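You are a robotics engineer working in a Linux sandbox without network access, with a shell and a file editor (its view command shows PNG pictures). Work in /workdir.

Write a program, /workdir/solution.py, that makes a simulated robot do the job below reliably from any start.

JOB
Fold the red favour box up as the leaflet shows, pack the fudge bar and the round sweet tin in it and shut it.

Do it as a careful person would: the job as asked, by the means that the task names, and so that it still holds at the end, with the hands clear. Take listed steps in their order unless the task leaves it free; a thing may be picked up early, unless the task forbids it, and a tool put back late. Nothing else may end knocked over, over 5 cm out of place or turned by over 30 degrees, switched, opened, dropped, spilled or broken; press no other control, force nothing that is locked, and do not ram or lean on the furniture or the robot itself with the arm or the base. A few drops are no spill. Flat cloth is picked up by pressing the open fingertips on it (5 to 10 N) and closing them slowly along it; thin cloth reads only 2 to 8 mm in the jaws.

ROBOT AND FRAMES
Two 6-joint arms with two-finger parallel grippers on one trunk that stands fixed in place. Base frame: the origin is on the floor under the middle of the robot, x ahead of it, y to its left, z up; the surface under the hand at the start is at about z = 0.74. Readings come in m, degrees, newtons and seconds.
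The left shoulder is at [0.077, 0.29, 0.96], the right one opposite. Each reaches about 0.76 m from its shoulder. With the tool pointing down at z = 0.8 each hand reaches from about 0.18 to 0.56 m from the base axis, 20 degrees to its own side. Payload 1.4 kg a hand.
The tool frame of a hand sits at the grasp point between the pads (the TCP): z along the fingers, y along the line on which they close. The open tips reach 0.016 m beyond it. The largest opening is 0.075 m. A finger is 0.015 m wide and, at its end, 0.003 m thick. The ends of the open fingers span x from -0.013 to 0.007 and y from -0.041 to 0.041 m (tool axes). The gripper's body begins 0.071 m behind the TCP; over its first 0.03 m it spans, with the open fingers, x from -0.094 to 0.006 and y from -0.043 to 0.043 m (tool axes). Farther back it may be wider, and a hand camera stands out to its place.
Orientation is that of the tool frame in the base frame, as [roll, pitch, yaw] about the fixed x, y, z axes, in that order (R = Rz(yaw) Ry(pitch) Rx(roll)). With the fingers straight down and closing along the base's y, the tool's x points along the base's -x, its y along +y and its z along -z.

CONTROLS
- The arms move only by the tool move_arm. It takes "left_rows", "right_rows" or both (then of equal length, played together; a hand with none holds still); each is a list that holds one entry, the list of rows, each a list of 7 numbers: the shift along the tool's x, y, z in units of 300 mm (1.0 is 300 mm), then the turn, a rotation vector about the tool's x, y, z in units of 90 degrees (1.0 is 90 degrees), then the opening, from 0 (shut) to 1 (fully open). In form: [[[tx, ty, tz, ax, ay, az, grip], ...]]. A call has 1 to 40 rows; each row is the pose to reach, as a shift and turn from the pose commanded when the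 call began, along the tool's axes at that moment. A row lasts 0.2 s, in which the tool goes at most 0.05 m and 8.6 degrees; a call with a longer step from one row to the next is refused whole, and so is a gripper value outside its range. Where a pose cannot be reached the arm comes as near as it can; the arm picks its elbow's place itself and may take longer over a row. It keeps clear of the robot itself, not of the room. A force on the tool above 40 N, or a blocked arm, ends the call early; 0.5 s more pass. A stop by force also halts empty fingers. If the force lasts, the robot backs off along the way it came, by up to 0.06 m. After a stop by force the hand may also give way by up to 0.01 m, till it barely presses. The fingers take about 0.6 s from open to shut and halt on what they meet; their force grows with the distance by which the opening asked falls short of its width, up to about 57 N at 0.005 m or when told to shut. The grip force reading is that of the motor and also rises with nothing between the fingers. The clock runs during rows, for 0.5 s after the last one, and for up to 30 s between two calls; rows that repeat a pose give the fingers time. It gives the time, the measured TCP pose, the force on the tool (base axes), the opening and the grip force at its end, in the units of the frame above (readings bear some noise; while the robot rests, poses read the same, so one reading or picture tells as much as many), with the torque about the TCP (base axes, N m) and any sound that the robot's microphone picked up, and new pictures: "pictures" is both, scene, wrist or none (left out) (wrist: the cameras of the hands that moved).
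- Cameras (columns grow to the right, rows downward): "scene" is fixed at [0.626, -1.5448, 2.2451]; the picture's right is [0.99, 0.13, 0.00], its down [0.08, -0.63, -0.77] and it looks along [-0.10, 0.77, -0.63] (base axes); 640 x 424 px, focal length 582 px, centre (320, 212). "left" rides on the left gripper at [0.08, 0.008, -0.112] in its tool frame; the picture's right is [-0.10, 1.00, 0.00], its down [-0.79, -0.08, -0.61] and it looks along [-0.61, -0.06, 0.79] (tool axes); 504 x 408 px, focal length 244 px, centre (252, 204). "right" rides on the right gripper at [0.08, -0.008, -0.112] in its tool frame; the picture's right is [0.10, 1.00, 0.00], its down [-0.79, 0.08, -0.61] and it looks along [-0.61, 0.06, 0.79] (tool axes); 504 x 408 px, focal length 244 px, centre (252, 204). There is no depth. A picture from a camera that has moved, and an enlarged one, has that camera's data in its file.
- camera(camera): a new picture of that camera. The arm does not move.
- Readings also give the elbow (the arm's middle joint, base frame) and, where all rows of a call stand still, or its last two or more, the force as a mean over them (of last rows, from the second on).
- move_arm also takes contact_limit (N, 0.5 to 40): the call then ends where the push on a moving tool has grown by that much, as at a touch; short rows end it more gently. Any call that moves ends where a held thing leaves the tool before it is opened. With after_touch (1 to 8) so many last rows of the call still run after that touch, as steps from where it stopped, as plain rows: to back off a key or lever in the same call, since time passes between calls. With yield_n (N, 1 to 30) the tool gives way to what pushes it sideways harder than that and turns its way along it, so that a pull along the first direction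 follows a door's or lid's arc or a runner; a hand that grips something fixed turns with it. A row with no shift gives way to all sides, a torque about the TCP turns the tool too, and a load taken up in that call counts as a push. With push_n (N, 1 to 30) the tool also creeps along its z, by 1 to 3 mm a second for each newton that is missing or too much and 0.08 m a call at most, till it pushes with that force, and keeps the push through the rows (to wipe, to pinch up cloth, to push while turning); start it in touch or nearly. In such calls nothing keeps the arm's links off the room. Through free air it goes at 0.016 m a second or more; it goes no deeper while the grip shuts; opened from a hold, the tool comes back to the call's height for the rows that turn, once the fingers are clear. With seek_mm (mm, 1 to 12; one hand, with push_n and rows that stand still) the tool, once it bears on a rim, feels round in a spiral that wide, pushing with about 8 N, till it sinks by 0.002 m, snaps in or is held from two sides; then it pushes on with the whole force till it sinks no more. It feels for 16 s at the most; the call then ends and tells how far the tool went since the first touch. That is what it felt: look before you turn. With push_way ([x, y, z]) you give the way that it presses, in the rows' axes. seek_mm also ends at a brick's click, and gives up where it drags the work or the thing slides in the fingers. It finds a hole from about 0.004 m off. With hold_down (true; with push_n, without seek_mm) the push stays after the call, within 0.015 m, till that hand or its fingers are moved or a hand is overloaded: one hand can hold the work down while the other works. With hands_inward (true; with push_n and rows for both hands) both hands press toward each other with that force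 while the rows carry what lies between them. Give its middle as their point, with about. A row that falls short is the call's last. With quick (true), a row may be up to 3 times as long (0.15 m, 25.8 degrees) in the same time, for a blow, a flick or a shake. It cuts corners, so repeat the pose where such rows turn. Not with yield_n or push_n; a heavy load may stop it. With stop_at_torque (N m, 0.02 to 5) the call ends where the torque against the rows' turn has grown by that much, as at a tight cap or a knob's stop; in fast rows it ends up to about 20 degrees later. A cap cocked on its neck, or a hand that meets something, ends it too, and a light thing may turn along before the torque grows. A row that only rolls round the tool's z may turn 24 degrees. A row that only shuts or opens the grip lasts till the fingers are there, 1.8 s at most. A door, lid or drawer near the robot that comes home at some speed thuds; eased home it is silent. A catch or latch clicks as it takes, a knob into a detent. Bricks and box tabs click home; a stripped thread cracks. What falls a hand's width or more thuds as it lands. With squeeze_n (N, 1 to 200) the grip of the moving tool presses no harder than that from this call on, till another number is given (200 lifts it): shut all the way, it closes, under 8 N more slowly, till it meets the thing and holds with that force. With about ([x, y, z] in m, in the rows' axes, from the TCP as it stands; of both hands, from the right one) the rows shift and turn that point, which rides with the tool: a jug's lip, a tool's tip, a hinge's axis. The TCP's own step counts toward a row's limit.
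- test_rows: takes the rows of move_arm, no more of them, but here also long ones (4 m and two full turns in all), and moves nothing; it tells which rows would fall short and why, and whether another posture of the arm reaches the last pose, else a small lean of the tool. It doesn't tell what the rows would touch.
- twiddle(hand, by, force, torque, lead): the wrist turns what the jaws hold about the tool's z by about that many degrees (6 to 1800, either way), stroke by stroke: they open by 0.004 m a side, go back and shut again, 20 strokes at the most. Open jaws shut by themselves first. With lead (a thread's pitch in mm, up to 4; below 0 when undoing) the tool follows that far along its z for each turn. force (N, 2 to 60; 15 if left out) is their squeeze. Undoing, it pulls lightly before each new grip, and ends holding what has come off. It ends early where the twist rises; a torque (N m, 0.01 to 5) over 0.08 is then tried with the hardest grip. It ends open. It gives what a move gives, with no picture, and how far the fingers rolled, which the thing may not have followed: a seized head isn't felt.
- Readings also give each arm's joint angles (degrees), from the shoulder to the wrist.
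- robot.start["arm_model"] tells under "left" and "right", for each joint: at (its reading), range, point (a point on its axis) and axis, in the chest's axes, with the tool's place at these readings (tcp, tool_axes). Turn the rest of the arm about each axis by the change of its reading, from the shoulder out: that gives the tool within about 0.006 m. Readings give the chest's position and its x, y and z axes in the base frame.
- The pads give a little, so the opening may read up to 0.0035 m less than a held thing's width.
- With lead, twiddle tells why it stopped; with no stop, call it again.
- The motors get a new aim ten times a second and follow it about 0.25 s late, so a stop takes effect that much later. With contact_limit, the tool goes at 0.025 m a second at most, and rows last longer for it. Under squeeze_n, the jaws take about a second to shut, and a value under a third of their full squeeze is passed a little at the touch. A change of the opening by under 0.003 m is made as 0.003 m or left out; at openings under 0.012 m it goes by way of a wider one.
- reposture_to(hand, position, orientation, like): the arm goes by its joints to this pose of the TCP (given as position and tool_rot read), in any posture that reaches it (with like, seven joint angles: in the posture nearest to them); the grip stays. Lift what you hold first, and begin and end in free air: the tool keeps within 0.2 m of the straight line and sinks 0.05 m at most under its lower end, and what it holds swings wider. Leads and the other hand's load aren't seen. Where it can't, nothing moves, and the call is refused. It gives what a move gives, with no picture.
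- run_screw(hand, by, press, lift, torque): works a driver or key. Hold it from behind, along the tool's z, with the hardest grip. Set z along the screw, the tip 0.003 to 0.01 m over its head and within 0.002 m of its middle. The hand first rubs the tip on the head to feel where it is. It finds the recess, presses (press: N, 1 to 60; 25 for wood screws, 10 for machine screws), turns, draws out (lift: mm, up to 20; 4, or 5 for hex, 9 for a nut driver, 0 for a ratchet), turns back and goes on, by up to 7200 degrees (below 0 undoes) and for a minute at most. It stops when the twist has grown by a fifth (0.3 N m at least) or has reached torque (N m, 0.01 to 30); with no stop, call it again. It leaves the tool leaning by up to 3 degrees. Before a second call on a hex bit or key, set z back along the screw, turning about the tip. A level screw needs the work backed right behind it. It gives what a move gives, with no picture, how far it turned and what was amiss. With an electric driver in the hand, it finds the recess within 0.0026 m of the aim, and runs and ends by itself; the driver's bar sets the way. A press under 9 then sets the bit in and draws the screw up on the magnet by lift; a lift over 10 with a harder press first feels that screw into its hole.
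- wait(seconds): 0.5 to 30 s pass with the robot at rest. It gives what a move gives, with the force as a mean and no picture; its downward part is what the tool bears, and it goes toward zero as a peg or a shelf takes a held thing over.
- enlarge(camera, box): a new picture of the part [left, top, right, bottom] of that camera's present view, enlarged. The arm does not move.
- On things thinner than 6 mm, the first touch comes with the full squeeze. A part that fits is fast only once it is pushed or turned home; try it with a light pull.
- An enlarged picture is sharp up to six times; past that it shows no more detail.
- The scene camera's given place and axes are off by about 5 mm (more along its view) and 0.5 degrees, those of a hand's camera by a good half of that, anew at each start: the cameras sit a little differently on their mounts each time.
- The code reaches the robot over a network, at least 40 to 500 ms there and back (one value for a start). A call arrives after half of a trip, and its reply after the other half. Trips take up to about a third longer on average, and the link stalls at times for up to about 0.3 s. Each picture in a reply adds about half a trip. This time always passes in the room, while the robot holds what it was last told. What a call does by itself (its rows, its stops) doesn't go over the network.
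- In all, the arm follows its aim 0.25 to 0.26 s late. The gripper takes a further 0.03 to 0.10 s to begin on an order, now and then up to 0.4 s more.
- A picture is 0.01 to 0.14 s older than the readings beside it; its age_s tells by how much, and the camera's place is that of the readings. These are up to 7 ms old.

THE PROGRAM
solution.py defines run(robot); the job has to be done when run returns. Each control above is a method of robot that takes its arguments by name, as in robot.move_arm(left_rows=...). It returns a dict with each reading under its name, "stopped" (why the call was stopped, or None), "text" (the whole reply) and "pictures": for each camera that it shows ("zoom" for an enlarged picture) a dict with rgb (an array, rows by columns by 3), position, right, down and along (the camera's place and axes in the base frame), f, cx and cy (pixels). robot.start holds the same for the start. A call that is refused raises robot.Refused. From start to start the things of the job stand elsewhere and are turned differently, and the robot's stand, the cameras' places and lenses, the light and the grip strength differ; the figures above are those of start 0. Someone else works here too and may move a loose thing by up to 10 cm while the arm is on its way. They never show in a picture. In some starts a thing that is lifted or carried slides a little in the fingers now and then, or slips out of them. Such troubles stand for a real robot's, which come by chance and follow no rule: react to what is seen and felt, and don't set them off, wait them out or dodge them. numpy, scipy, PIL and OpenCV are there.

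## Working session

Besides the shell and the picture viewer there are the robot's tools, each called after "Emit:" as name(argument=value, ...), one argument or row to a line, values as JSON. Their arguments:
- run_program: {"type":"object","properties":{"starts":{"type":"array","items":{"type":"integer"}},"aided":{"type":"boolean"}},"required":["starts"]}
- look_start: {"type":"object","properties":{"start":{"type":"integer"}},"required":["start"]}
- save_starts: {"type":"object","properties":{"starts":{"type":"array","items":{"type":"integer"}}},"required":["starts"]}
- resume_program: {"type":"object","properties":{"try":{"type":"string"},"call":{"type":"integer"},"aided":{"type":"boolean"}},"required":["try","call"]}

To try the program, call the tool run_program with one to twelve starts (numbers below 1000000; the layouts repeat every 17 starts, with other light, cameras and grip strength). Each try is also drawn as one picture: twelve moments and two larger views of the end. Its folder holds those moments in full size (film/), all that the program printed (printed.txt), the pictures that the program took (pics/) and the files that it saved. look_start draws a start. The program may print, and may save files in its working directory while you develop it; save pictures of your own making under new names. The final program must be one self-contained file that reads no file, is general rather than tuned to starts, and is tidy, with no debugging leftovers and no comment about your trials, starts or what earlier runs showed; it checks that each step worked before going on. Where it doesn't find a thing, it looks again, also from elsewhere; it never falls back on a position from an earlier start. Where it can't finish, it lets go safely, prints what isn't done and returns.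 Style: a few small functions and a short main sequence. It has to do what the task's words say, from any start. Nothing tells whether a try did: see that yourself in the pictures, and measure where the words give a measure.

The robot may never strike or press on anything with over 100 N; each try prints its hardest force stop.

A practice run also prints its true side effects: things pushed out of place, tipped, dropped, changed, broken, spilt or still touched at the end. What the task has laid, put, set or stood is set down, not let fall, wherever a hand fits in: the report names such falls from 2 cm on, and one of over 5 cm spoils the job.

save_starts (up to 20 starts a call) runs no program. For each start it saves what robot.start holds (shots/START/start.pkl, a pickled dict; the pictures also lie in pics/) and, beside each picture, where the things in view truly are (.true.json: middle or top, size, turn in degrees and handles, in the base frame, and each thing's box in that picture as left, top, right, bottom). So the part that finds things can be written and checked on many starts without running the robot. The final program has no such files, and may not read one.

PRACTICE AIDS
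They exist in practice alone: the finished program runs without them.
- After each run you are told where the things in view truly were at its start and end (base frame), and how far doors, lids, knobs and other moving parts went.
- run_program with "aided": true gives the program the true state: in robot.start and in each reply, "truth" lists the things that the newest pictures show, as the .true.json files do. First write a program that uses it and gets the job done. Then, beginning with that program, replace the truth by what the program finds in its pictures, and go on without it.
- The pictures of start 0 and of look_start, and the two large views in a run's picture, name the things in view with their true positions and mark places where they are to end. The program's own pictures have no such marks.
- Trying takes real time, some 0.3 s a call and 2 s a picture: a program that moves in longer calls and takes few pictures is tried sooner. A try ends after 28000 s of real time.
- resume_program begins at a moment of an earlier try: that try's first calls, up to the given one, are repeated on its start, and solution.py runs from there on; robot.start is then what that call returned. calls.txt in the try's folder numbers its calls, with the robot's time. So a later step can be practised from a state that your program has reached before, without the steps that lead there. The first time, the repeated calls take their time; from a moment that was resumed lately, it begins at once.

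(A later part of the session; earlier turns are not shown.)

```bash
cd /workdir/dev && cat sim.py
```

```text
"""Local MuJoCo stand-in for the robot API (dev only)."""
import mujoco,pickle,json,sys,copy
from scipy.spatial import ConvexHull
from PIL import Image
exec(open('/workdir/dev/src/a_geom.py').read())
import util
LINKS=[(T[:3,3],a) for T,a in zip(LINK_SHIFTS,LINK_AXES)]
KP=np.array([400,400,400,22,15,15.]);KD=np.array([25,25,18,1.2,.7,.3]);DEAD=np.array([.05,.25,.2,.5,.55,.5])
def S(v): return ' '.join(f'{x:.6g}' for x in np.ravel(v))
def quat(T): return S(np.roll(Rotation.from_matrix(T[:3,:3]).as_quat(),1))
def prism(o,t=CARD/2): return np.r_[o+t*Z,o-t*Z]
def boxv(c,h): return np.array([np.add(c,np.multiply(h,(a,b,d))) for a in(-1,1) for b in(-1,1) for d in(-1,1)])
def cyl(a,b,r,n=10):
    a,b=np.array(a,float),np.array(b,float);u=unit(np.cross(b-a,[.3,.5,.8]));v=unit(np.cross(b-a,u))
    return np.array([p+r*(u*cos(t)+v*sin(t)) for p in(a,b) for t in np.arange(n)*360/n])
SECT=[(16,-5,4.7,0,2.2),(13,-7.5,6.1,0,2.5),(-71,-75,7,1.5,17.5),(-10,-28,5.5,2,5.4),(-35,-54,6,2.5,15),(-71,-54,6,3,20),(-45,-71,5,3,18),(-51,-94,5,3,20),(-71,-94,5,3,20),(-35,-54,5,3,14),(-45,-71,5,3,19),(-60,-71,5,3,19)]
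def fing(i,j,sd): return np.array([(x,sd*y,z) for z,x0,x1,y0,y1 in SECT[i:j+1] for x in(x0,x1) for y in(y0,y1)])/1000
RED=(200,55,45);DARK=(60,58,56)
class Refused(Exception): pass
class Sim:
    Refused=Refused
    def __init__(s,n,box=None,K=4.5,yld=29,mu=.7,mucard=.4,rho=.6,seed=None,err=1):
        rng=s.rng=np.random.default_rng(n if seed is None else seed);st=util.start(n%17);tr=util.truth(n%17);s.yld=np.radians(yld)
        b=tr['red favour box'];box=box or (*b['centre'][:2],b['yaw'])
        s.vis=[];A=[];s.sc=st['pictures']['scene']
        def mesh(body,v,col,name=None,cls='hand',draw=True):
            k=len(A);A.append(f'<mesh name="m{k}" vertex="{S(v)}"/>')
            if draw: s.vis.append((body,v,col))
            return f'<geom name="{name or body}#{k}" type="mesh" mesh="m{k}" class="{cls}"/>'
        def bx(body,c,h,col,cls,name=None,draw=True):
            A.append('')
            if draw: s.vis.append((body,boxv(c,h),col))
            return f'<geom name="{name or body}#{len(A)-1}" type="box" pos="{S(c)}" size="{S(h)}" class="{cls}"/>'
        def cap(body,a,b,r,col,name):
            A.append('');s.vis.append((body,cyl(a,b,r),col));return f'<geom name="{name}#{len(A)-1}" type="capsule" fromto="{S([a,b])}" size="{r}" class="hand"/>'
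        def panel(nm):
            p=PANELS[nm];o=p.outline;g=''
            if nm=='floor':
                s.vis.append((nm,prism(o),RED));g=bx(nm,(0,0,0),(.099,.0665,.0014),RED,'card',draw=False)
                for sd in(1,-1):
                    g+=bx(nm,(sd*.106,0,0),(.0022,.0665,.0014),RED,'card',draw=False)
                    for y,h in((0,.02),(.058,.0085),(-.058,.0085)): g+=bx(nm,(sd*.1014,y,0),(.0024,h,.0014),RED,'card',draw=False)
                head=f'<body name="floor" pos="{box[0]} {box[1]} {TABLE+CARD/2}" quat="{quat(pose(turn=box[2]*Z))}"><freejoint name="floor"/><site name="lefta" pos="-.1013 0 .0018"/><site name="righta" pos=".1013 0 .0018"/>'
            else:
                if len(o)==4:
                    s.vis.append((nm,prism(o),RED));h=np.ptp(o,axis=0)/2+CARD/2*Z
                    if 'inner' in nm:h[1]=.0615
                    g=bx(nm,(o.max(0)+o.min(0))/2,h,RED,'card',draw=False)
                else: g=mesh(nm,prism(o),RED,cls='card')
                if 'inner' in nm:
                    for y in(.0348,-.0348): g+=bx(nm,(np.sign(o[0,0])*.245,y,0),(.0015,.0135,.0012),(220,200,190),'card')
                    g+=f'<site name="{nm.split()[0]}b" pos="{np.sign(o[0,0])*.2435} 0 0"/>'
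                l=apply(inv(p.hinge),o);k=K*np.ptp(l[abs(l[:,1])<1e-4,0])*(.5 if 'top' in nm or 'inner' in nm else 1)
                head=f'<body name="{nm}"><joint name="{nm}" pos="{S(p.hinge[:3,3])}" axis="{S(p.hinge[:3,0])}" stiffness="{k}" damping="{k*.02}" frictionloss="{k*.075}" solimpfriction=".999 .9999 .001" solreffriction=".004 1" armature="4e-5" range="{-6 if "ear" in nm else -2} 171"/>'
            return head+g+''.join(panel(c) for c in PANELS if PANELS[c].parent==nm)+'</body>'
        s.off={};s.shift={};s.mount={};s.tmount={};arms='';act=''
        for h in FOOT:
            s.off[h]=np.r_[rng.normal(0,.15,3),rng.normal(0,1.8,3)]*err;s.shift[h]=np.r_[np.radians(s.off[h][3])*.24,0,0]+rng.normal(0,.002,3)*err
            T=pose(st[h+'_position'],Rotation.from_euler('xyz',st[h+'_tool_rot'],degrees=True).as_rotvec(degrees=True));p=st['pictures'][h]
            s.mount[h]=inv(T)@pose(p['position'],Rotation.from_matrix(np.stack([p['right'],p['down'],p['along']],1)).as_rotvec(degrees=True))
            s.tmount[h]=s.mount[h]@pose(rng.normal(0,.0025,3)*err,rng.normal(0,.2,3)*err)
            a='';H=h[0].upper()
            for i,(sh,ax) in enumerate(LINKS):
                nm=f'{h}{i}';a+=f'<body name="{nm}" gravcomp="1" pos="{S(FOOT[h]+s.shift[h] if i==0 else sh)}"><inertial pos="{S(CENTRES[i])}" mass="{max(.2,MASSES[i])}" diaginertia=".002 .002 .002"/><joint name="{nm}" axis="{S(ax)}" damping="{KD[i]}" armature=".01" frictionloss="{np.radians(DEAD[i])*KP[i]*rng.uniform(.8,1.25)}" solimpfriction=".999 .9999 .001" solreffriction=".004 1"/>'
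                act+=f'<position name="{nm}" joint="{nm}" kp="{KP[i]}"/>'
                if i==1:a+=cap(nm,(0,0,.05),(0,0,.264),.035,(225,225,225),H+'upper')
                if i==2:a+=cap(nm,(-.06,0,.04),(-.06,0,.245),.032,(225,225,225),H+'fore')
                if i==3:a+=cap(nm,(-.045,0,.01),(-.06,0,.074),.03,DARK,H+'wrist')
                if i==4:a+=cap(nm,(0,0,-.01),(0,0,.06),.03,DARK,H+'motor')
            a+=f'<body name="{h}" gravcomp="1" pos="{S(-WRIST)}">'+bx(h,(-.044,0,-.086),(.05,.043,.015),DARK,'hand',H+'rails')+bx(h,(.04,0,-.116),(.045,.012,.005),DARK,'hand',H+'bracket',False)
            a+=mesh(h,apply(s.mount[h],boxv((0,0,-.012),(.021,.021,.012)))*(1,1,1)-s.mount[h][1,3]*Y,DARK,H+'camera')
            for sd in(1,-1):
                nm=f'{h}f{sd}';a+=f'<body name="{nm}" gravcomp="1"><inertial pos="0 0 -.05" mass=".07" diaginertia="1e-4 1e-4 1e-4"/><joint name="{nm}" type="slide" axis="0 {sd} 0" range="0 .0375" damping="40" armature="1"/>'+''.join(mesh(nm,fing(i,j,sd),DARK,H+f'f{sd:+d}'[:2]+t).replace('/>',' friction=".5"/>' if t else '/>') for i,j,t in((0,2,''),(3,5,'mid'),(6,8,'top'),(9,11,'sh')))+'</body>'
            arms+=a+'</body>'*7;act+=f'<position name="{h}g" joint="{h}f1" kp="45600" forcerange="-114 114"/>'
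        f,t=tr['fudge bar'],tr['round sweet tin'];mid=(np.array(f['centre'])+t['centre'])/2;d=np.subtract(f['centre'],t['centre'])
        items=f'<body name="board" pos="{S(mid[:2])} .7445" euler="0 0 {np.degrees(np.arctan2(d[1],d[0]))}"><freejoint/>'+bx('board',(0,0,0),(.11,.07,.0045),(225,190,130),'item')+'</body>'
        items+=f'<body name="fudge" pos="{S(f["centre"][:2])} .7585" euler="0 0 {f["yaw"]}"><freejoint name="fudge"/>'+bx('fudge',(0,0,0),(.045,.022,.0095),(205,220,235),'item')+'</body>'
        items+=f'<body name="tin" pos="{S(t["centre"][:2])} .759"><freejoint name="tin"/>'+mesh('tin',cyl((0,0,-.01),(0,0,.01),.027,20),(30,30,70),cls='item')+'</body>'
        blank=panel('floor');xml=f'''<mujoco><option timestep=".002" integrator="implicitfast" cone="elliptic" impratio="30" tolerance="1e-7"/>
<default><geom solref=".005 1" solimp=".98 .999 .0005"/><default class="card"><geom density="{rho/CARD}" friction="{mucard}"/></default><default class="item"><geom density="800" friction=".5"/></default><default class="hand"><geom density="1" friction="{mu}" contype="2" conaffinity="1"/></default></default>
<asset>{''.join(A)}</asset><worldbody><geom name="table#" type="plane" pos="0 0 {TABLE}" size="2 2 1" friction=".4"/>{bx('world',(-.03,0,.88),(.16,.47,.04),(30,30,30),'item','beam')}{blank}{arms}{items}</worldbody>
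<equality><joint joint1="leftf1" joint2="leftf-1" solref=".004 1" solimp=".99 .999 .001"/><joint joint1="rightf1" joint2="rightf-1" solref=".004 1" solimp=".99 .999 .001"/>{''.join(f'<connect name="{n}" site1="{n}a" site2="{n}b" active="false" solref=".02 1" solimp=".97 .97 .001"/>' for n in FOOT)}</equality><actuator>{act}</actuator></mujoco>'''
        m=s.m=mujoco.MjModel.from_xml_string(xml);d=s.d=mujoco.MjData(m)
        s.ci=np.array([m.joint(c).qposadr[0] for c in CREASES]);s.qi={h:np.array([m.joint(f'{h}{i}').qposadr[0] for i in range(6)]) for h in FOOT};s.ai={h:m.actuator(h+'0').id for h in FOOT}
        s.rest=np.zeros(16);s.cmd={};s.q={};s.g={h:JAWS for h in FOOT};s.gnow=dict(s.g);s.touch={};s.hook=None
        for h in FOOT:
            s.cmd[h]=pose(st[h+'_position'],Rotation.from_euler('xyz',st[h+'_tool_rot'],degrees=True).as_rotvec(degrees=True));s.q[h]=joints_for(h,s.cmd[h])
            d.qpos[s.qi[h]]=d.ctrl[s.ai[h]:s.ai[h]+6]=np.radians(s.q[h]+s.off[h])
            for sd in(1,-1): d.joint(f'{h}f{sd}').qpos=JAWS/2
        s.faces=[]
        for body,v,col in s.vis:
            Hh=ConvexHull(v);E=np.unique(Hh.equations.round(5),axis=0)
            for e in E:
                P=v[abs(v@e[:3]+e[3])<3e-5]
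                if len(P)<3: continue
                u=unit(P[0]-P.mean(0));P=P[np.argsort(np.arctan2((P-P.mean(0))@np.cross(e[:3],u),(P-P.mean(0))@u))];c=col
                if col==RED and abs(e[2])<.5:
                    mid=P.mean(0)*(1,1,0)+e[:3]*.001
                    if not any(((mid-o.outline)*np.cross(np.roll(o.outline,-1,0)-o.outline,Z)).sum(1).max()<0 for o in PANELS.values()): c=(105,75,55)
                if body=='tin' and e[2]>.5:c=(235,235,235)
                s.faces.append((m.body(body).id,P,e[:3],np.array(c)))
        s.step(.1);s.start=s.reply();s.start['pictures']={c:s.picture(c) for c in('scene','left','right')}
    def step(s,dt,to={}):
        m,d=s.m,s.d;n=max(1,round(dt/.01));q0={h:s.q[h].copy() for h in FOOT}
        for k in range(n):
            for h in FOOT:
                if h in to: s.q[h]=q0[h]+(to[h]-q0[h])*(k+1)/n
                a=s.ai[h];d.ctrl[a:a+6]+=(np.radians(s.q[h]+s.off[h])-d.ctrl[a:a+6])*.09
                s.gnow[h]+=np.clip(s.g[h]-s.gnow[h],-.00125,.00125);d.ctrl[a+6]=s.gnow[h]/2-(.003 if s.gnow[h]==0 else 0)
            mujoco.mj_step(m,d,5)
            q=d.qpos[s.ci];s.rest=np.clip(s.rest,.62*(q-s.yld),q+1.1*s.yld);m.qpos_spring[s.ci]=np.clip(s.rest,.96*q-.22,q+.22)
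            if k%10==9:
                for h in FOOT:
                    if norm(d.site(h+'a').xpos-d.site(h+'b').xpos)<.0012: d.eq_active[m.equality(h).id]=1
                for key,f in s.contacts().items(): s.touch[key]=max(s.touch.get(key,0),norm(f))
        if s.hook: s.hook(s)
    def contacts(s):
        m,d=s.m,s.d;o={};f=np.zeros(6)
        for i in np.nonzero((m.geom_contype[d.contact.geom]==2).any(1))[0]:
            c=d.contact[i];mujoco.mj_contactForce(m,d,i,f);a,b=[m.geom(g).name.split('#')[0] for g in c.geom];sg=1
            if m.geom_contype[c.geom[0]]!=2:a,b,sg=b,a,-1
            o[a,b]=o.get((a,b),0)+sg*f[:3]@c.frame.reshape(3,3)
        return o
    def body(s,n):
        b=s.d.body(n);T=pose(b.xpos);T[:3,:3]=b.xmat.reshape(3,3);return T
    def links(s,h): return link_poses(h,np.degrees(s.d.qpos[s.qi[h]])-s.off[h])
    def wrench(s,h): return np.r_[-sum([f for (a,b),f in s.contacts().items() if a[0]==h[0].upper()],np.zeros(3)),0,0,0]
    def reply(s,stopped=None,text=''):
        r=dict(stopped=stopped,text=text,clock=s.d.time)
        for h in FOOT:
            T=s.links(h)[-1];w=s.wrench(h)
            r.update({h+'_position':T[:3,3].round(4).tolist(),h+'_tool_rot':Rotation.from_matrix(T[:3,:3]).as_euler('xyz',degrees=True).round(1).tolist(),h+'_ft_force':w[:3].tolist(),h+'_torque':w[3:].tolist(),
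                      h+'_gripper_width':round(2*float(s.d.joint(h+'f1').qpos[0]),4),h+'_grip_force':round(abs(s.d.actuator_force[s.ai[h]+6])/2,1)})
        r['truth']=[dict(name='red favour box '+c,now=float(np.degrees(s.d.qpos[i]))) for c,i in zip(CREASES,s.ci)]
        for b,n in(('floor','red favour box'),('fudge','fudge bar'),('tin','round sweet tin')):
            B=s.body(b);r['truth'].append(dict(name=n,centre=B[:3,3].tolist(),yaw=np.degrees(np.arctan2(B[1,0],B[0,0])),tilt=round(np.degrees(np.arccos(min(1,B[2,2]))))))
        return r
    def move_arm(s,left_rows=None,right_rows=None,squeeze_n=None,pictures=None):
        R={h:np.array(r[0]) for h,r in(('left',left_rows),('right',right_rows)) if r};C=dict(s.cmd);stopped=None;text=''
        for h,r in R.items():
            P=[np.eye(4)]+[pose(x[:3]*.3,x[3:6]*90) for x in r]
            if len(r)>40 or any(norm((a-b)[:3,3])>.05 or norm(turn_of(inv(a)@b))>8.6 for a,b in zip(P,P[1:])): raise Refused('step')
            if squeeze_n: s.m.actuator_forcerange[s.ai[h]+6,0]=-2*min(57,squeeze_n)
        s.step(.1)
        for k in range(len(r)):
            to={}
            for h,r in R.items():
                T=C[h]@pose(r[k,:3]*.3,r[k,3:6]*90);to[h]=np.clip(joints_for(h,T),LOWEST-1,HIGHEST+1);s.cmd[h]=link_poses(h,to[h])[-1];s.g[h]=r[k,6]*JAWS
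                if abs(s.cmd[h]-T).max()>.003: text='approached as far as the arm can'
            s.step(.2,to)
            for h in R:
                if norm(s.wrench(h)[:3])>40: stopped=f'force {s.wrench(h)[:3].round()}';s.cmd[h]=s.links(h)[-1];s.q[h]=joints_for(h,s.cmd[h])
            if stopped or text: break
        s.step(.5);return s.reply(stopped,text)
    def reposture_to(s,hand,position,orientation):
        s.cmd[hand]=pose(position,Rotation.from_euler('xyz',orientation,degrees=True).as_rotvec(degrees=True));q=joints_for(hand,s.cmd[hand])
        s.step(.1+abs(q-s.q[hand]).max()/60,{hand:q});s.step(.4);return s.reply()
    def wait(s,seconds): s.step(seconds);return s.reply()
    def camera(s,camera): s.step(.1);return dict(s.reply(),pictures={camera:s.picture(camera)})
    def enlarge(s,camera,box): return dict(s.reply(),pictures={'zoom':s.picture(camera,box)})
    def picture(s,c,box=None):
        if c=='scene':
            p=s.sc;C=pose(p['position']);C[:3,:3]=np.stack([p['right'],p['down'],p['along']],1);Ct=C;f,W,H=p['f'],640,424
        else: C=s.links(c)[-1]@s.mount[c];Ct=s.body(c)@s.tmount[c];f,W,H=243.6,504,408
        cx,cy=W/2,H/2
        if box: k=W/(box[2]-box[0]);f*=k;cx=(cx-box[0])*k;cy=(cy-box[1])*k;H=round((box[3]-box[1])*k)
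        return dict(rgb=s.render(Ct,f,cx,cy,W,H),position=C[:3,3],right=C[:3,0],down=C[:3,1],along=C[:3,2],f=f,cx=cx,cy=cy)
    def render(s,C,f,cx,cy,W,H,ss=2):
        f,cx,cy,W,H=f*ss,cx*ss,cy*ss,W*ss,H*ss;I=inv(C);u=((np.arange(W)+.5-cx)/f).astype(np.float32);v=((np.arange(H)+.5-cy)/f).astype(np.float32)
        im=np.empty((H,W,3),np.uint8);im[:]=(170,182,184);zb=np.zeros((H,W),np.float32);TT={};sun=I[:3,:3]@unit(np.array([-.3,-.4,1]))
        for b,P,n,col in s.faces:
            if b not in TT: TT[b]=I@s.body(b)
            T=TT[b];n=T[:3,:3]@n;P=P@T[:3,:3].T+T[:3,3];dd=n@P[0]
            if dd>-1e-6 or P[:,2].max()<.02: continue
            if P[:,2].min()<.02:
                Q=[]
                for a,c in zip(P,np.roll(P,-1,0)):
                    if a[2]>=.02:Q.append(a)
                    if (a[2]<.02)!=(c[2]<.02):Q.append(a+(c-a)*(.02-a[2])/(c[2]-a[2]))
                P=np.array(Q)
            U=P[:,:2]/P[:,2:]*f+(cx-.5,cy-.5);lo=np.maximum(U.min(0),0).astype(int);hi=np.minimum(U.max(0)+2,(W,H)).astype(int)
            if (hi<=lo).any(): continue
            M=np.zeros((hi-lo)[::-1],np.uint8);cv2.fillConvexPoly(M,((U-lo)*16).round().astype(np.int32),1,shift=4)
            n32=(n/dd).astype(np.float32);w=np.minimum(n32[0]*u[None,lo[0]:hi[0]]+n32[1]*v[lo[1]:hi[1],None]+n32[2],np.float32(1/P[:,2].min()));z=zb[lo[1]:hi[1],lo[0]:hi[0]];M=(M>0)&(w>z);z[M]=w[M]
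            im[lo[1]:hi[1],lo[0]:hi[0]][M]=col*(.7+.3*(n@sun))
        return cv2.resize(im,(W//ss,H//ss),interpolation=cv2.INTER_AREA)
    def view(s,eye,at,f=700,W=400,H=300):
        z=unit(np.subtract(at,eye));x=unit(np.cross(z,Z));C=pose(eye);C[:3,:3]=np.stack([x,np.cross(z,x),z],1);return s.render(C,f,W/2,H/2,W,H)
    def set_angles(s,a):
        for k,v in a.items():
            for c,i in zip(CREASES,s.ci):
                if k in c: s.d.qpos[i]=np.radians(v);s.m.qpos_spring[i]=np.radians(max(0,v-4))
        s.step(.3)
```

```bash
cd /workdir && for r in 034 037; do cut -c1-200 runs/${r}_start15/log.txt; echo; done; python3 -c "
import json
for x in json.load(open([f for f in __import__('glob').glob('shots/15/pics/*scene*.true.json')][0])) if True else []:
    print(x)
" | cut -c1-330 | head -30
```

```text
132 bars l tip -72 -16 98 err 0 -2 -2 F -1 2 -2 w75.0/0 [375 235 -0 -88 0] fw:80 row:41 
135 bars l tip -74 0 70 err -1 1 -3 F -2 0 9 w74.7/0 [375 235 1 -88 0] bw:88 l:-3 rbe:83 row:39 lbe:77 llw:2 
138 bars l tip -76 -1 60 err -2 -5 -5 F 0 0 21 w62.4/0 [374 235 1 -88 0] fw:88 bw:90 rfe:84 rbe:86 lbe:75 llw:11 
MARK bars 139 t=312 [374 235 1 -88 0] fw:88 bw:90 l:-3 rfe:84 rbe:86 row:39 lfe:75 lbe:75 llw:11
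plan right r
[[ 7  6  5  4  2  0  0  0  0]
 [ 1 -1 -3 -5 -6 -6 -4 -4 -4]
 [ 7  8  8  8  8  8  9  9  9]]
142 4 r tip 106 -2 73 err 3 -4 -4 F 3 -1 2 w70.4/0 [374 235 1 -88 0] l:-2 rfe:90 rbe:90 row:90 rwt:53 riw:12 
144 5 r tip 84 -1 65 err -9 -2 1 F 4 -3 2 w60.2/0 [374 235 -0 -88 0] rwt:78 riw:10 
146 6 r tip 81 -2 49 err -10 -2 -1 F 3 -1 2 w49.5/2 [374 235 -0 -88 0] rwt:100 riw:15 
148 7 r tip 90 3 34 err -5 3 0 F 3 -2 4 w35.4/1 [374 235 -0 -88 0] riw:42 
150 8 r tip 93 -1 23 err -3 -1 -3 F 4 -1 3 w28.1/1 [374 235 -0 -88 0] riw:60 
152 9 r tip 101 0 24 err -4 0 0 F -2 2 8 w11.3/16 [374 235 -0 -88 0] rwt:69 riw:107 lfe:73 
154 nipped r tip 103 0 24 err -2 0 0 F 0 -1 5 w8.5/50 [374 235 -0 -88 0] bw:88 rwt:72 riw:108 lfe:75 
157 free r tip 104 -4 93 err -1 -1 0 F -5 3 0 w39.5/0 [374 235 1 -88 0] rwt:69 
MARK sr 159 t=333 [375 235 -0 -89 0] fw:89 bw:88 rfe:90 rbe:90 row:90 rwt:69 riw:109 lfe:75 lbe:73 llw:11

plan right r 7:c11
142 4 r tip 111 -2 68 err 2 -5 -3 F 5 -2 3 w74.9/0 [374 235 -0 -88 0] rfe:90 rbe:90 row:90 rwt:57 riw:11 
144 6 r tip 100 1 50 err -10 1 1 F 3 -2 3 w75.0/0 [374 235 -0 -88 0] rwt:100 riw:14 
146 8 r tip 95 4 25 err -5 4 1 F 3 -2 4 w25.9/2 [374 235 -0 -88 0] riw:59 
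148 9 r tip 97 2 25 err -8 2 3 F -1 2 8 w18.0/39 [374 235 -0 -88 0] bw:88 rwt:82 riw:85 lfe:73 
150 nipped r tip 97 2 25 err -8 2 3 F -1 1 9 w17.8/37 [374 235 -0 -88 0] 
152 free r tip 103 0 80 err -2 0 -2 F 0 1 -2 w39.7/0 [374 235 2 -88 1] rfe:88 rbe:87 row:63 rwt:60 riw:48 rlw:-2 
MARK sr 152 t=328 [374 235 2 -88 1] fw:89 bw:88 l:-3 rfe:88 rbe:87 row:63 rwt:60 riw:48 rlw:-2 lfe:73 lbe:74 low:2 llw:11
seat 15.425083634879435 [0.7 0.7 0.1] [0.9 0.1 0.5]
156 top r tip 102 2 68 err 1 2 0 F 1 -2 10 w0.0/39 [374 235 -0 -88 0] rfe:87 row:40 rwt:66 riw:56 
158 top r tip 102 0 66 err 1 0 -2 F 3 -2 16 w0.0/38 [374 235 -0 -88 0] riw:57 
160 top r tip 103 -2 62 err 2 -2 -6 F 4 -3 23 w0.0/39 [374 235 -0 -88 0] rbe:89 rwt:61 riw:61 
164  r tip 104 -16 94 err 0 1 2 F -1 3 -1 w0.0/39 [374 235 1 -88 0] rbe:84 row:38 rwt:55 riw:45 
MARK pr 166 t=342 [374 235 -0 -88 0] fw:80 bw:89 l:-3 rfe:75 rbe:74 row:38 rwt:55 riw:45 rlw:-2 lfe:71 lbe:71 llw:11
hold r 5.0 [ 0.  -0.6  0.8]
168 closed r tip 107 -1 26 err 3 -1 0 F 0 0 2 w32.3/50 [391 284 2 -100 2] bw:64 l:-1 rfe:65 rbe:66 row:20 rwt:51 riw:41 low:0 
plan left back ear l
171 swept l tip -63 65 48 err -5 14 12 F -8 -6 19 w0.0/38 [400 269 1 -105 0] fw:89 row:7 rwt:69 riw:34 lfe:110 
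173  l tip -73 -26 38 err 0 1 2 F 1 -1 0 w0.0/39 [397 278 1 -104 0] fw:76 row:9 rwt:60 riw:41 lfe:65 
plan left front ear l
175 swept l tip -59 -56 28 err -1 0 -1 F 2 -1 1 w0.0/38 [392 279 1 -102 1] fw:72 riw:43 lfe:156 
177  l tip -117 -20 36 err 2 -6 0 F -2 1 -1 w0.0/39 [391 280 1 -102 1] lfe:84 
MARK e2 177 t=368 [391 280 1 -102 1] fw:71 bw:64 rfe:65 rbe:66 row:8 rwt:60 riw:43 lfe:84 lbe:71 llw:11
plan left l 3:j3c8 8:c5
179 tilted r tip 160 16 14 err 7 -3 -5 F -2 1 1 w32.1/50 [392 280 1 -102 0] row:7 rwt:51 lfe:81 
183 raised l tip -89 -1 94 err 2 -1 -1 F 1 -1 1 w0.0/39 [390 282 2 -102 1] rwt:56 riw:48 
185  l tip -184 2 59 err 1 1 2 F 0 0 -1 w0.0/39 [390 282 2 -102 1] 
MARK rl 185 t=387 [390 282 2 -102 1] fw:71 bw:63 rfe:65 rbe:66 row:8 rwt:56 riw:48 lfe:81 lbe:71 llw:11
plan left l 0:j10000 1:c4 7:c5
188 4 l tip -103 7 73 err 5 -1 2 F -1 1 -1 w73.0/0 [390 282 2 -102 1] rwt:58 
190 6 l tip -104 -3 47 err 6 -3 -2 F -2 2 -1 w73.0/0 [390 282 2 -102 1] 
192 8 l tip -99 0 24 err 1 0 0 F 1 -3 0 w27.6/0 [390 282 2 -102 1] 
194 9 l tip -105 1 21 err 0 1 -1 F 1 -2 1 w9.2/0 [390 282 2 -102 1] 
196 nipped l tip -105 -2 20 err 0 -2 -2 F 1 2 0 w0.0/37 [390 282 2 -102 1] 
198 free l tip -107 2 82 err -2 2 0 F -1 1 -2 w40.0/0 [390 282 2 -102 1] lfe:74 lbe:68 
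MARK sl 198 t=409 [390 282 2 -102 1] fw:71 bw:63 rfe:65 rbe:66 row:7 rwt:58 riw:46 lfe:74 lbe:68 llw:12
seat 0.7900174817495802 [-0.9  0.4  0.3] [-0.6 -0.   0.8]
202 top l tip -107 1 59 err -6 1 -9 F -1 0 1 w0.0/39 [390 282 2 -102 1] 
204 top l tip -117 2 47 err -16 2 -21 F 3 -2 1 w0.0/39 [390 282 2 -102 1] 
206 top l tip -127 3 36 err -26 3 -32 F -1 1 1 w0.0/39 [390 282 2 -102 1] 
Traceback (most recent call last):
  File "solution.py", line 650, in call
    reply = getattr(self.robot, control)(**arguments)
Refused: 529 is not a number from 0 to 504

208  l tip -119 -8 64 err -2 0 -3 F 0 1 -1 w0.0/39 [390 282 2 -102 1] 
208  r tip 160 11 12 err 10 -8 -14 F 0 0 2 w32.0/50 [390 282 2 -102 1] 

time_s
things
```

```bash
cd /workdir/dev && python3 - <<'E'
s=open('exp.py').read()
s=s.replace("for x,z,jaws,k,f in((86,24,.028,(90,66),-4),(100,22,.01,(90,90),-5)):","for x,z,jaws,k,f in((80,18,.034,(90,62),-3),(100,12,.01,(90,90),0)):")
s=s.replace("a.move([P[-1]]*2,force=-6*Z,jaws=0);a.shoot();show(a,'nipped')","a.move([P[-1]]*2,jaws=0);a.shoot();show(a,'nipped')\n    if a.width>.0105: raise Failed('jam')")
s=s.replace("for i,j in((1,4),(4,6),(6,8),(8,9)): go(a,S,P,i,j);a.shoot();show(a,j)","dirs(rig,P)\n    for i,j in((1,6),(6,8),(8,9)): go(a,S,P,i,j);a.shoot();show(a,j)")
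s=s.replace("box=[int(max(0,u-w*1.25)),int(max(0,v-w)),int(min(504,u+w*1.25)),int(min(408,v+w))]","box=[int(np.clip(u-w*1.25,0,470)),int(np.clip(v-w,0,380)),int(np.clip(u+w*1.25,30,504)),int(np.clip(v+w,30,408))]")
open('exp.py','w').write(s)
s=open('sim.py').read()
s=s.replace("K=4.5","K=3.3")
open('sim.py','w').write(s)
E
ls /tmp/loc15/mark* ; python3 go.py local 15 sr from=bars
```

```text
/tmp/loc15/mark_back.pkl
/tmp/loc15/mark_bars.pkl
/tmp/loc15/mark_cal.pkl
/tmp/loc15/mark_crease.pkl
/tmp/loc15/mark_dbg.pkl
/tmp/loc15/mark_drag.pkl
/tmp/loc15/mark_e2.pkl
/tmp/loc15/mark_ear.pkl
/tmp/loc15/mark_ears.pkl
/tmp/loc15/mark_fake.pkl
/tmp/loc15/mark_front.pkl
/tmp/loc15/mark_h.pkl
/tmp/loc15/mark_hl.pkl
/tmp/loc15/mark_lift.pkl
/tmp/loc15/mark_over.pkl
/tmp/loc15/mark_pinch.pkl
/tmp/loc15/mark_pr.pkl
/tmp/loc15/mark_rl.pkl
/tmp/loc15/mark_rr.pkl
/tmp/loc15/mark_sh.pkl
/tmp/loc15/mark_sides.pkl
/tmp/loc15/mark_sl.pkl
/tmp/loc15/mark_sr.pkl
/tmp/loc15/mark_toB.pkl
/tmp/loc15/mark_top.pkl
/tmp/loc15/mark_w.pkl
/tmp/loc15/mark_w2.pkl
/tmp/loc15/mark_w3.pkl
/tmp/loc15/mark_w4.pkl
plan right r 7:c12
[[ 9  7  6  3  2  0  0  0  0]
 [ 1  1 -1 -2 -4 -4 -4 -3 -2]
 [ 5  7  8  9  9  9  9 10 10]]
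30 6 r tip 106 0 50 err -4 0 1 F 1 0 4 w75.0/0 [377 230 -0 -89 0] fw:84 rfe:89 rbe:88 row:86 rwt:59 riw:59 lfe:70 lbe:60 Lf+mid/lfe=13 Lf-/lbe=21 Rf+mid/riw=1 Rf+/riw=6 Lf-mid/lbe=2
32 8 r tip 93 0 19 err -4 0 1 F -1 0 4 w34.1/1 [377 230 -0 -89 0] row:88 rwt:50 riw:102 Lf+mid/lfe=9 Lf-/lbe=18 Rf+/riw=5 Rf-/row=4
34 9 r tip 103 0 18 err -2 0 6 F 0 -1 8 w12.2/25 [378 230 -0 -89 0] rbe:90 rwt:52 riw:123 lbe:58 Lf+mid/lfe=11 Lf-/lbe=18 Rf-/row=37 Rf+/riw=33
36 nipped r tip 106 0 16 err 1 0 4 F -3 0 5 w8.2/57 [378 229 -0 -89 0] bw:82 row:90 rwt:59 lfe:68 lbe:55 Lf+mid/lfe=18 Lf-/lbe=20 Rf-/row=96 Rf+/riw=104
38 free r tip 106 -3 73 err 2 0 1 F 2 1 1 w40.0/0 [379 229 4 -88 2] rfe:86 rbe:85 row:71 rwt:39 riw:72 lbe:61 Lf+mid/lfe=17 Lf-/lbe=22 Rf-/row=62 Rf+/riw=62 Rf-/rwt=1
MARK sr 38 t=70 [379 229 4 -88 2] fw:84 bw:80 rfe:86 rbe:85 row:71 rwt:39 riw:72 lfe:69 lbe:61 low:3 llw:7
 real 4s
```

```bash
cd /workdir/dev && python3 go.py real 15 sr,pr from=bars@034
```

```text
resume try 034_start15 call 139
```

Emit:
resume_program(
  try="034_start15",
  call=139,
  aided=true,
)

```text
start 15: the program ran to its end; ended at 340 s after 25 calls; force stops 0; side effects: none; picture: runs/038_start15/film.png
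truly, at the start (base frame, m): red favour box middle [0.346, 0.249, 0.741], turned -38.0 degrees; fudge bar middle [0.623, -0.015, 0.758], turned -164.0 degrees; red favour box inside top [0.348, 0.252, 0.743], turned -38.0 degrees; round sweet tin middle [0.645, -0.118, 0.759], turned -168.0 degrees; water jug middle [0.531, -0.629, 0.865], turned 135.0 degrees; red favour box left outer wall middle [0.235, 0.335, 0.741], turned to 0.0 degrees (shut 90.0, open 0.0); red favour box front wall middle [0.286, 0.171, 0.741], turned to 0.0 degrees (shut 90.0, open 0.0); red favour box left front ear middle [0.18, 0.254, 0.741], turned to -0.0 degrees (shut 90.0, open 0.0); red favour box left wall top middle [0.206, 0.357, 0.741], turned to 0.0 degrees (shut 90.0, open 0.0); red favour box back wall middle [0.407, 0.327, 0.741], turned to -0.0 degrees (shut 90.0, open 0.0); red favour box left back ear middle [0.299, 0.409, 0.741], turned to 0.0 degrees (shut 90.0, open 0.0); red favour box left inner wall middle [0.178, 0.379, 0.741], turned to 0.0 degrees (shut 90.0, open 0.0); red favour box right outer wall middle [0.457, 0.163, 0.741], turned to 0.0 degrees (shut 90.0, open 0.0); red favour box right front ear middle [0.393, 0.089, 0.741], turned to -0.0 degrees (shut 90.0, open 0.0); red favour box right back ear middle [0.513, 0.244, 0.741], turned to 0.0 degrees (shut 90.0, open 0.0); red favour box lid middle [0.466, 0.404, 0.741], turned to 0.0 degrees (shut 90.0, open 0.0)
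truly, at the end (base frame, m): red favour box middle [0.375, 0.236, 0.741], turned -89.0 degrees; fudge bar middle [0.623, -0.015, 0.758], turned -164.0 degrees; red favour box inside top [0.379, 0.236, 0.743], turned -89.0 degrees; round sweet tin middle [0.645, -0.118, 0.759], turned -168.0 degrees; red favour box right wall top middle [0.377, 0.13, 0.806], turned to 94.0 degrees (shut 90.0, open 0.0); red favour box right front ear middle [0.341, 0.13, 0.772], turned to 89.6 degrees (shut 90.0, open 0.0); red favour box right outer wall middle [0.378, 0.127, 0.774], turned to 89.6 degrees (shut 90.0, open 0.0); red favour box right inner wall middle [0.377, 0.134, 0.774], turned to 85.3 degrees (shut 90.0, open 0.0); red favour box left lid wing middle [0.44, 0.358, 0.873], turned to 11.1 degrees (shut 90.0, open 0.0); red favour box left back ear middle [0.412, 0.351, 0.774], turned to 71.5 degrees (shut 90.0, open 0.0); red favour box left front ear middle [0.335, 0.35, 0.772], turned to 70.7 degrees (shut 90.0, open 0.0); red favour box right back ear middle [0.415, 0.131, 0.774], turned to 89.6 degrees (shut 90.0, open 0.0); red favour box right lid wing middle [0.45, 0.116, 0.873], turned to -1.3 degrees (shut 90.0, open 0.0); red favour box left outer wall middle [0.372, 0.377, 0.742], turned to 0.4 degrees (shut 90.0, open 0.0); red favour box left wall top middle [0.372, 0.412, 0.742], turned to 0.8 degrees (shut 90.0, open 0.0); red favour box lid middle [0.447, 0.237, 0.871], turned to -1.4 degrees (shut 90.0, open 0.0)
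truly, parts that move: red favour box left outer wall turns from 90 (shut) to 0 (open) degrees: 0 at the start, 0 to 0.8 on the way, 0.4 at the end; red favour box front wall turns from 90 (shut) to 0 (open) degrees: 0 at the start, 0 to 90.3 on the way, 90.3 at the end; red favour box left front ear turns from 90 (shut) to 0 (open) degrees: -0 at the start, -0 to 74.8 on the way, 70.7 at the end; red favour box left wall top turns from 90 (shut) to 0 (open) degrees: 0 at the start, 0 to 0.8 on the way, 0.8 at the end; red favour box back wall turns from 90 (shut) to 0 (open) degrees: -0 at the start, -0 to 89.7 on the way, 88.3 at the end; red favour box left back ear turns from 90 (shut) to 0 (open) degrees: 0 at the start, 0 to 74.8 on the way, 71.5 at the end; red favour box left inner wall turns from 90 (shut) to 0 (open) degrees: 0 at the start, 0 to 0 on the way, 0 at the end; red favour box right outer wall turns from 90 (shut) to 0 (open) degrees: 0 at the start, 0 to 90.4 on the way, 89.6 at the end
```

```bash
cd /workdir && W=170 dev/last.sh
```

```text
/workdir/runs/038_start15
plan right r 7:c12
[[ 7  6  5  4  2  0  0  0  0]
 [ 1 -1 -3 -5 -6 -6 -4 -3 -3]
 [ 7  8  8  8  8  8  9 10 10]]
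142 6 r tip 100 0 50 err -10 0 1 F 3 -2 3 w75.0/0 [374 235 -0 -88 0] l:-2 rfe:90 rbe:90 row:90 rwt:100 riw:14 
144 8 r tip 91 4 19 err -6 4 1 F 3 -3 3 w34.4/0 [374 235 -0 -88 0] riw:52 
146 9 r tip 97 2 19 err -8 2 7 F 1 0 8 w17.5/32 [374 235 -0 -88 0] fw:90 bw:88 rwt:77 riw:92 lfe:73 
148 nipped r tip 101 2 18 err -4 2 6 F 4 -3 7 w8.6/50 [374 235 -0 -88 0] rwt:72 riw:108 
150 free r tip 104 0 71 err -1 0 -1 F -1 -1 -1 w39.6/0 [374 235 1 -88 0] rwt:78 riw:101 
MARK sr 150 t=328 [374 235 1 -88 0] fw:90 bw:88 l:-2 rfe:90 rbe:90 row:90 rwt:78 riw:101 lfe:72 lbe:74 llw:11
seat 0.9536765095571281 [0.9 0.4 0.2] [ 0.7 -0.1  0.7]
  NOTE 153 heard: click, click
  SOUND 153 heard click, click
  CLICK 153 ['heard: click, click']
154 top r tip 104 -3 67 err 3 -3 -1 F 5 -3 11 w0.0/38 [374 235 -0 -88 0] rwt:84 riw:95 
156 top r tip 105 -5 63 err 4 -5 -5 F 4 -2 17 w0.0/38 [374 235 -0 -88 0] rwt:94 riw:86 
158 top r tip 106 -7 58 err 5 -7 -10 F 5 -4 25 w0.0/39 [374 235 -0 -88 0] 
162  r tip 101 -20 91 err -1 1 2 F -1 3 -2 w0.0/38 [374 235 1 -88 0] 
MARK pr 164 t=340 [375 236 -0 -89 0] fw:90 bw:88 rfe:90 rbe:90 row:90 rwt:94 riw:85 lfe:71 lbe:72 llw:11
```

```bash
cd /workdir/dev
python3 go.py real 15 e2,rl,sl,pl from=pr@038
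```

```text
resume try 038_start15 call 164
```

Emit:
resume_program(
  try="038_start15",
  call=164,
  aided=true,
)

```text
start 15: the program ran to its end; ended at 412 s after 42 calls; force stops 0; side effects: favour right side is still touched; favour right inner is still touched; picture: runs/039_start15/film.png
truly, at the start (base frame, m): red favour box middle [0.346, 0.249, 0.741], turned -38.0 degrees; fudge bar middle [0.623, -0.015, 0.758], turned -164.0 degrees; red favour box inside top [0.348, 0.252, 0.743], turned -38.0 degrees; round sweet tin middle [0.645, -0.118, 0.759], turned -168.0 degrees; water jug middle [0.531, -0.629, 0.865], turned 135.0 degrees; red favour box left outer wall middle [0.235, 0.335, 0.741], turned to 0.0 degrees (shut 90.0, open 0.0); red favour box front wall middle [0.286, 0.171, 0.741], turned to 0.0 degrees (shut 90.0, open 0.0); red favour box left front ear middle [0.18, 0.254, 0.741], turned to -0.0 degrees (shut 90.0, open 0.0); red favour box left wall top middle [0.206, 0.357, 0.741], turned to 0.0 degrees (shut 90.0, open 0.0); red favour box back wall middle [0.407, 0.327, 0.741], turned to -0.0 degrees (shut 90.0, open 0.0); red favour box left back ear middle [0.299, 0.409, 0.741], turned to 0.0 degrees (shut 90.0, open 0.0); red favour box left inner wall middle [0.178, 0.379, 0.741], turned to 0.0 degrees (shut 90.0, open 0.0); red favour box right outer wall middle [0.457, 0.163, 0.741], turned to 0.0 degrees (shut 90.0, open 0.0); red favour box right front ear middle [0.393, 0.089, 0.741], turned to -0.0 degrees (shut 90.0, open 0.0); red favour box right back ear middle [0.513, 0.244, 0.741], turned to 0.0 degrees (shut 90.0, open 0.0); red favour box lid middle [0.466, 0.404, 0.741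], turned to 0.0 degrees (shut 90.0, open 0.0)
truly, at the end (base frame, m): red favour box middle [0.384, 0.223, 0.741], turned -90.0 degrees; fudge bar middle [0.623, -0.015, 0.758], turned -164.0 degrees; red favour box inside top [0.388, 0.223, 0.743], turned -90.0 degrees; round sweet tin middle [0.645, -0.118, 0.759], turned -168.0 degrees; red favour box right inner wall middle [0.384, 0.122, 0.774], turned to 87.5 degrees (shut 90.0, open 0.0); red favour box right outer wall middle [0.384, 0.115, 0.774], turned to 90.4 degrees (shut 90.0, open 0.0); red favour box right wall top middle [0.384, 0.119, 0.806], turned to 92.9 degrees (shut 90.0, open 0.0); red favour box right front ear middle [0.347, 0.118, 0.773], turned to 89.9 degrees (shut 90.0, open 0.0); red favour box right back ear middle [0.422, 0.118, 0.774], turned to 90.0 degrees (shut 90.0, open 0.0); red favour box left wall top middle [0.384, 0.328, 0.808], turned to 69.4 degrees (shut 90.0, open 0.0); red favour box left lid wing middle [0.434, 0.321, 0.874], turned to 86.8 degrees (shut 90.0, open 0.0); red favour box left inner wall middle [0.384, 0.324, 0.777], turned to 109.2 degrees (shut 90.0, open 0.0); red favour box left outer wall middle [0.384, 0.331, 0.774], turned to 89.9 degrees (shut 90.0, open 0.0); red favour box left back ear middle [0.422, 0.328, 0.774], turned to 89.6 degrees (shut 90.0, open 0.0); red favour box front wall middle [0.317, 0.223, 0.774], turned to 89.8 degrees (shut 90.0, open 0.0); red favour box right lid wing middle [0.459, 0.102, 0.873], turned to -1.2 degrees (shut 90.0, open 0.0)
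truly, parts that move: red favour box left outer wall turns from 90 (shut) to 0 (open) degrees: 0 at the start, 0 to 90.4 on the way, 89.9 at the end; red favour box front wall turns from 90 (shut) to 0 (open) degrees: 0 at the start, 0 to 90.6 on the way, 89.8 at the end; red favour box left front ear turns from 90 (shut) to 0 (open) degrees: -0 at the start, -0 to 162.5 on the way, 89.6 at the end; red favour box left wall top turns from 90 (shut) to 0 (open) degrees: 0 at the start, -8.7 to 98.2 on the way, 69.4 at the end; red favour box back wall turns from 90 (shut) to 0 (open) degrees: -0 at the start, -0 to 89.7 on the way, 87.3 at the end; red favour box left back ear turns from 90 (shut) to 0 (open) degrees: 0 at the start, 0 to 159.6 on the way, 89.6 at the end; red favour box left inner wall turns from 90 (shut) to 0 (open) degrees: 0 at the start, -10.6 to 110.4 on the way, 109.2 at the end; red favour box right outer wall turns from 90 (shut) to 0 (open) degrees: 0 at the start, 0 to 90.4 on the way, 90.4 at the end
```

```bash
cd /workdir && W=170 dev/last.sh
```

```text
/workdir/runs/039_start15
hold r 3.0 [ 0.  -0.3  1. ]
166 closed r tip 104 -2 25 err 0 -2 -1 F 5 -4 0 w8.7/50 [376 235 1 -89 0] lfe:71 lbe:71 
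plan left back ear l
169 swept l tip -54 47 37 err 4 -3 1 F -1 1 -1 w0.0/34 [376 235 -0 -89 0] lbe:160 
171  l tip -117 14 36 err 3 -3 -1 F 0 2 -1 w0.0/34 [376 235 -0 -89 0] lbe:86 
plan left front ear l
173 swept l tip -58 -48 25 err 0 2 0 F 0 -1 1 w0.0/34 [376 235 -0 -89 0] lfe:162 lbe:81 
175  l tip -120 -16 25 err -1 1 0 F 1 0 1 w0.0/34 [376 235 -0 -89 0] lfe:84 
MARK e2 175 t=367 [376 235 -0 -89 0] fw:90 bw:88 rfe:90 rbe:90 row:90 rwt:94 riw:86 lfe:84 lbe:81 llw:11
plan left l
177 tilted r tip 115 -3 25 err 5 -2 -3 F -3 3 -1 w8.7/50 [376 226 20 -89 10] 
181 raised l tip -102 8 80 err -12 8 -15 F -16 -2 0 w0.0/34 [386 208 1 -90 0] lfe:89 lbe:89 low:81 lwt:-9 liw:-10 llw:18 
183  l tip -205 -4 59 err -1 2 1 F 1 0 2 w0.0/33 [382 218 -0 -89 0] lfe:86 lbe:84 low:39 lwt:1 liw:1 
MARK rl 183 t=383 [382 218 -0 -89 0] fw:90 bw:88 rfe:90 rbe:90 row:90 rwt:93 riw:88 lfe:86 lbe:84 low:39 llw:18
plan left l 7:c18
[[-7 -7 -6 -4 -2  0  0  0  0]
 [-5 -5 -5 -4 -5 -5 -5 -4 -4]
 [ 5  5  7  8  8  9  9  9  9]]
186 6 l tip -99 3 51 err 11 3 2 F 0 -1 4 w75.0/1 [384 217 -0 -90 0] lfe:90 lbe:89 low:88 lwt:97 liw:12 llw:140 
188 8 l tip -98 5 20 err -1 5 2 F -1 -2 6 w33.9/1 [384 223 -0 -90 0] liw:54 
190 9 l tip -108 5 20 err -3 5 8 F -2 -6 22 w10.4/15 [384 223 -0 -90 0] low:90 lwt:69 liw:110 llw:136 
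192 nipped l tip -108 5 19 err -3 5 7 F -3 -6 23 w8.7/42 [384 223 -0 -90 0] 
194 free l tip -101 0 74 err -1 4 2 F -2 -1 1 w39.7/0 [384 223 -0 -90 0] llw:137 
MARK sl 194 t=402 [384 223 -0 -90 0] fw:90 bw:87 rfe:90 rbe:90 row:90 rwt:93 riw:88 lfe:90 lbe:90 low:90 lwt:69 liw:110 llw:137
seat 0.7798342251523978 [-0.8  0.6  0.3] [-0.6  0.1  0.8]
198 top l tip -103 -3 67 err -2 -3 -1 F -2 0 13 w0.0/38 [384 223 -0 -90 0] llw:87 
200 top l tip -103 -4 66 err -2 -4 -2 F -3 1 19 w0.0/38 [384 223 -0 -90 0] 
202 top l tip -104 -4 65 err -3 -4 -3 F -2 3 24 w0.0/39 [384 223 -0 -90 0] 
206  l tip -97 -15 97 err 0 1 -1 F 1 0 -1 w0.0/39 [384 223 -0 -90 0] 
MARK pl 206 t=412 [384 223 -0 -90 0] fw:90 bw:87 rfe:90 rbe:90 row:90 rwt:93 riw:88 lfe:90 lbe:90 low:90 lwt:69 liw:109 llw:87
```

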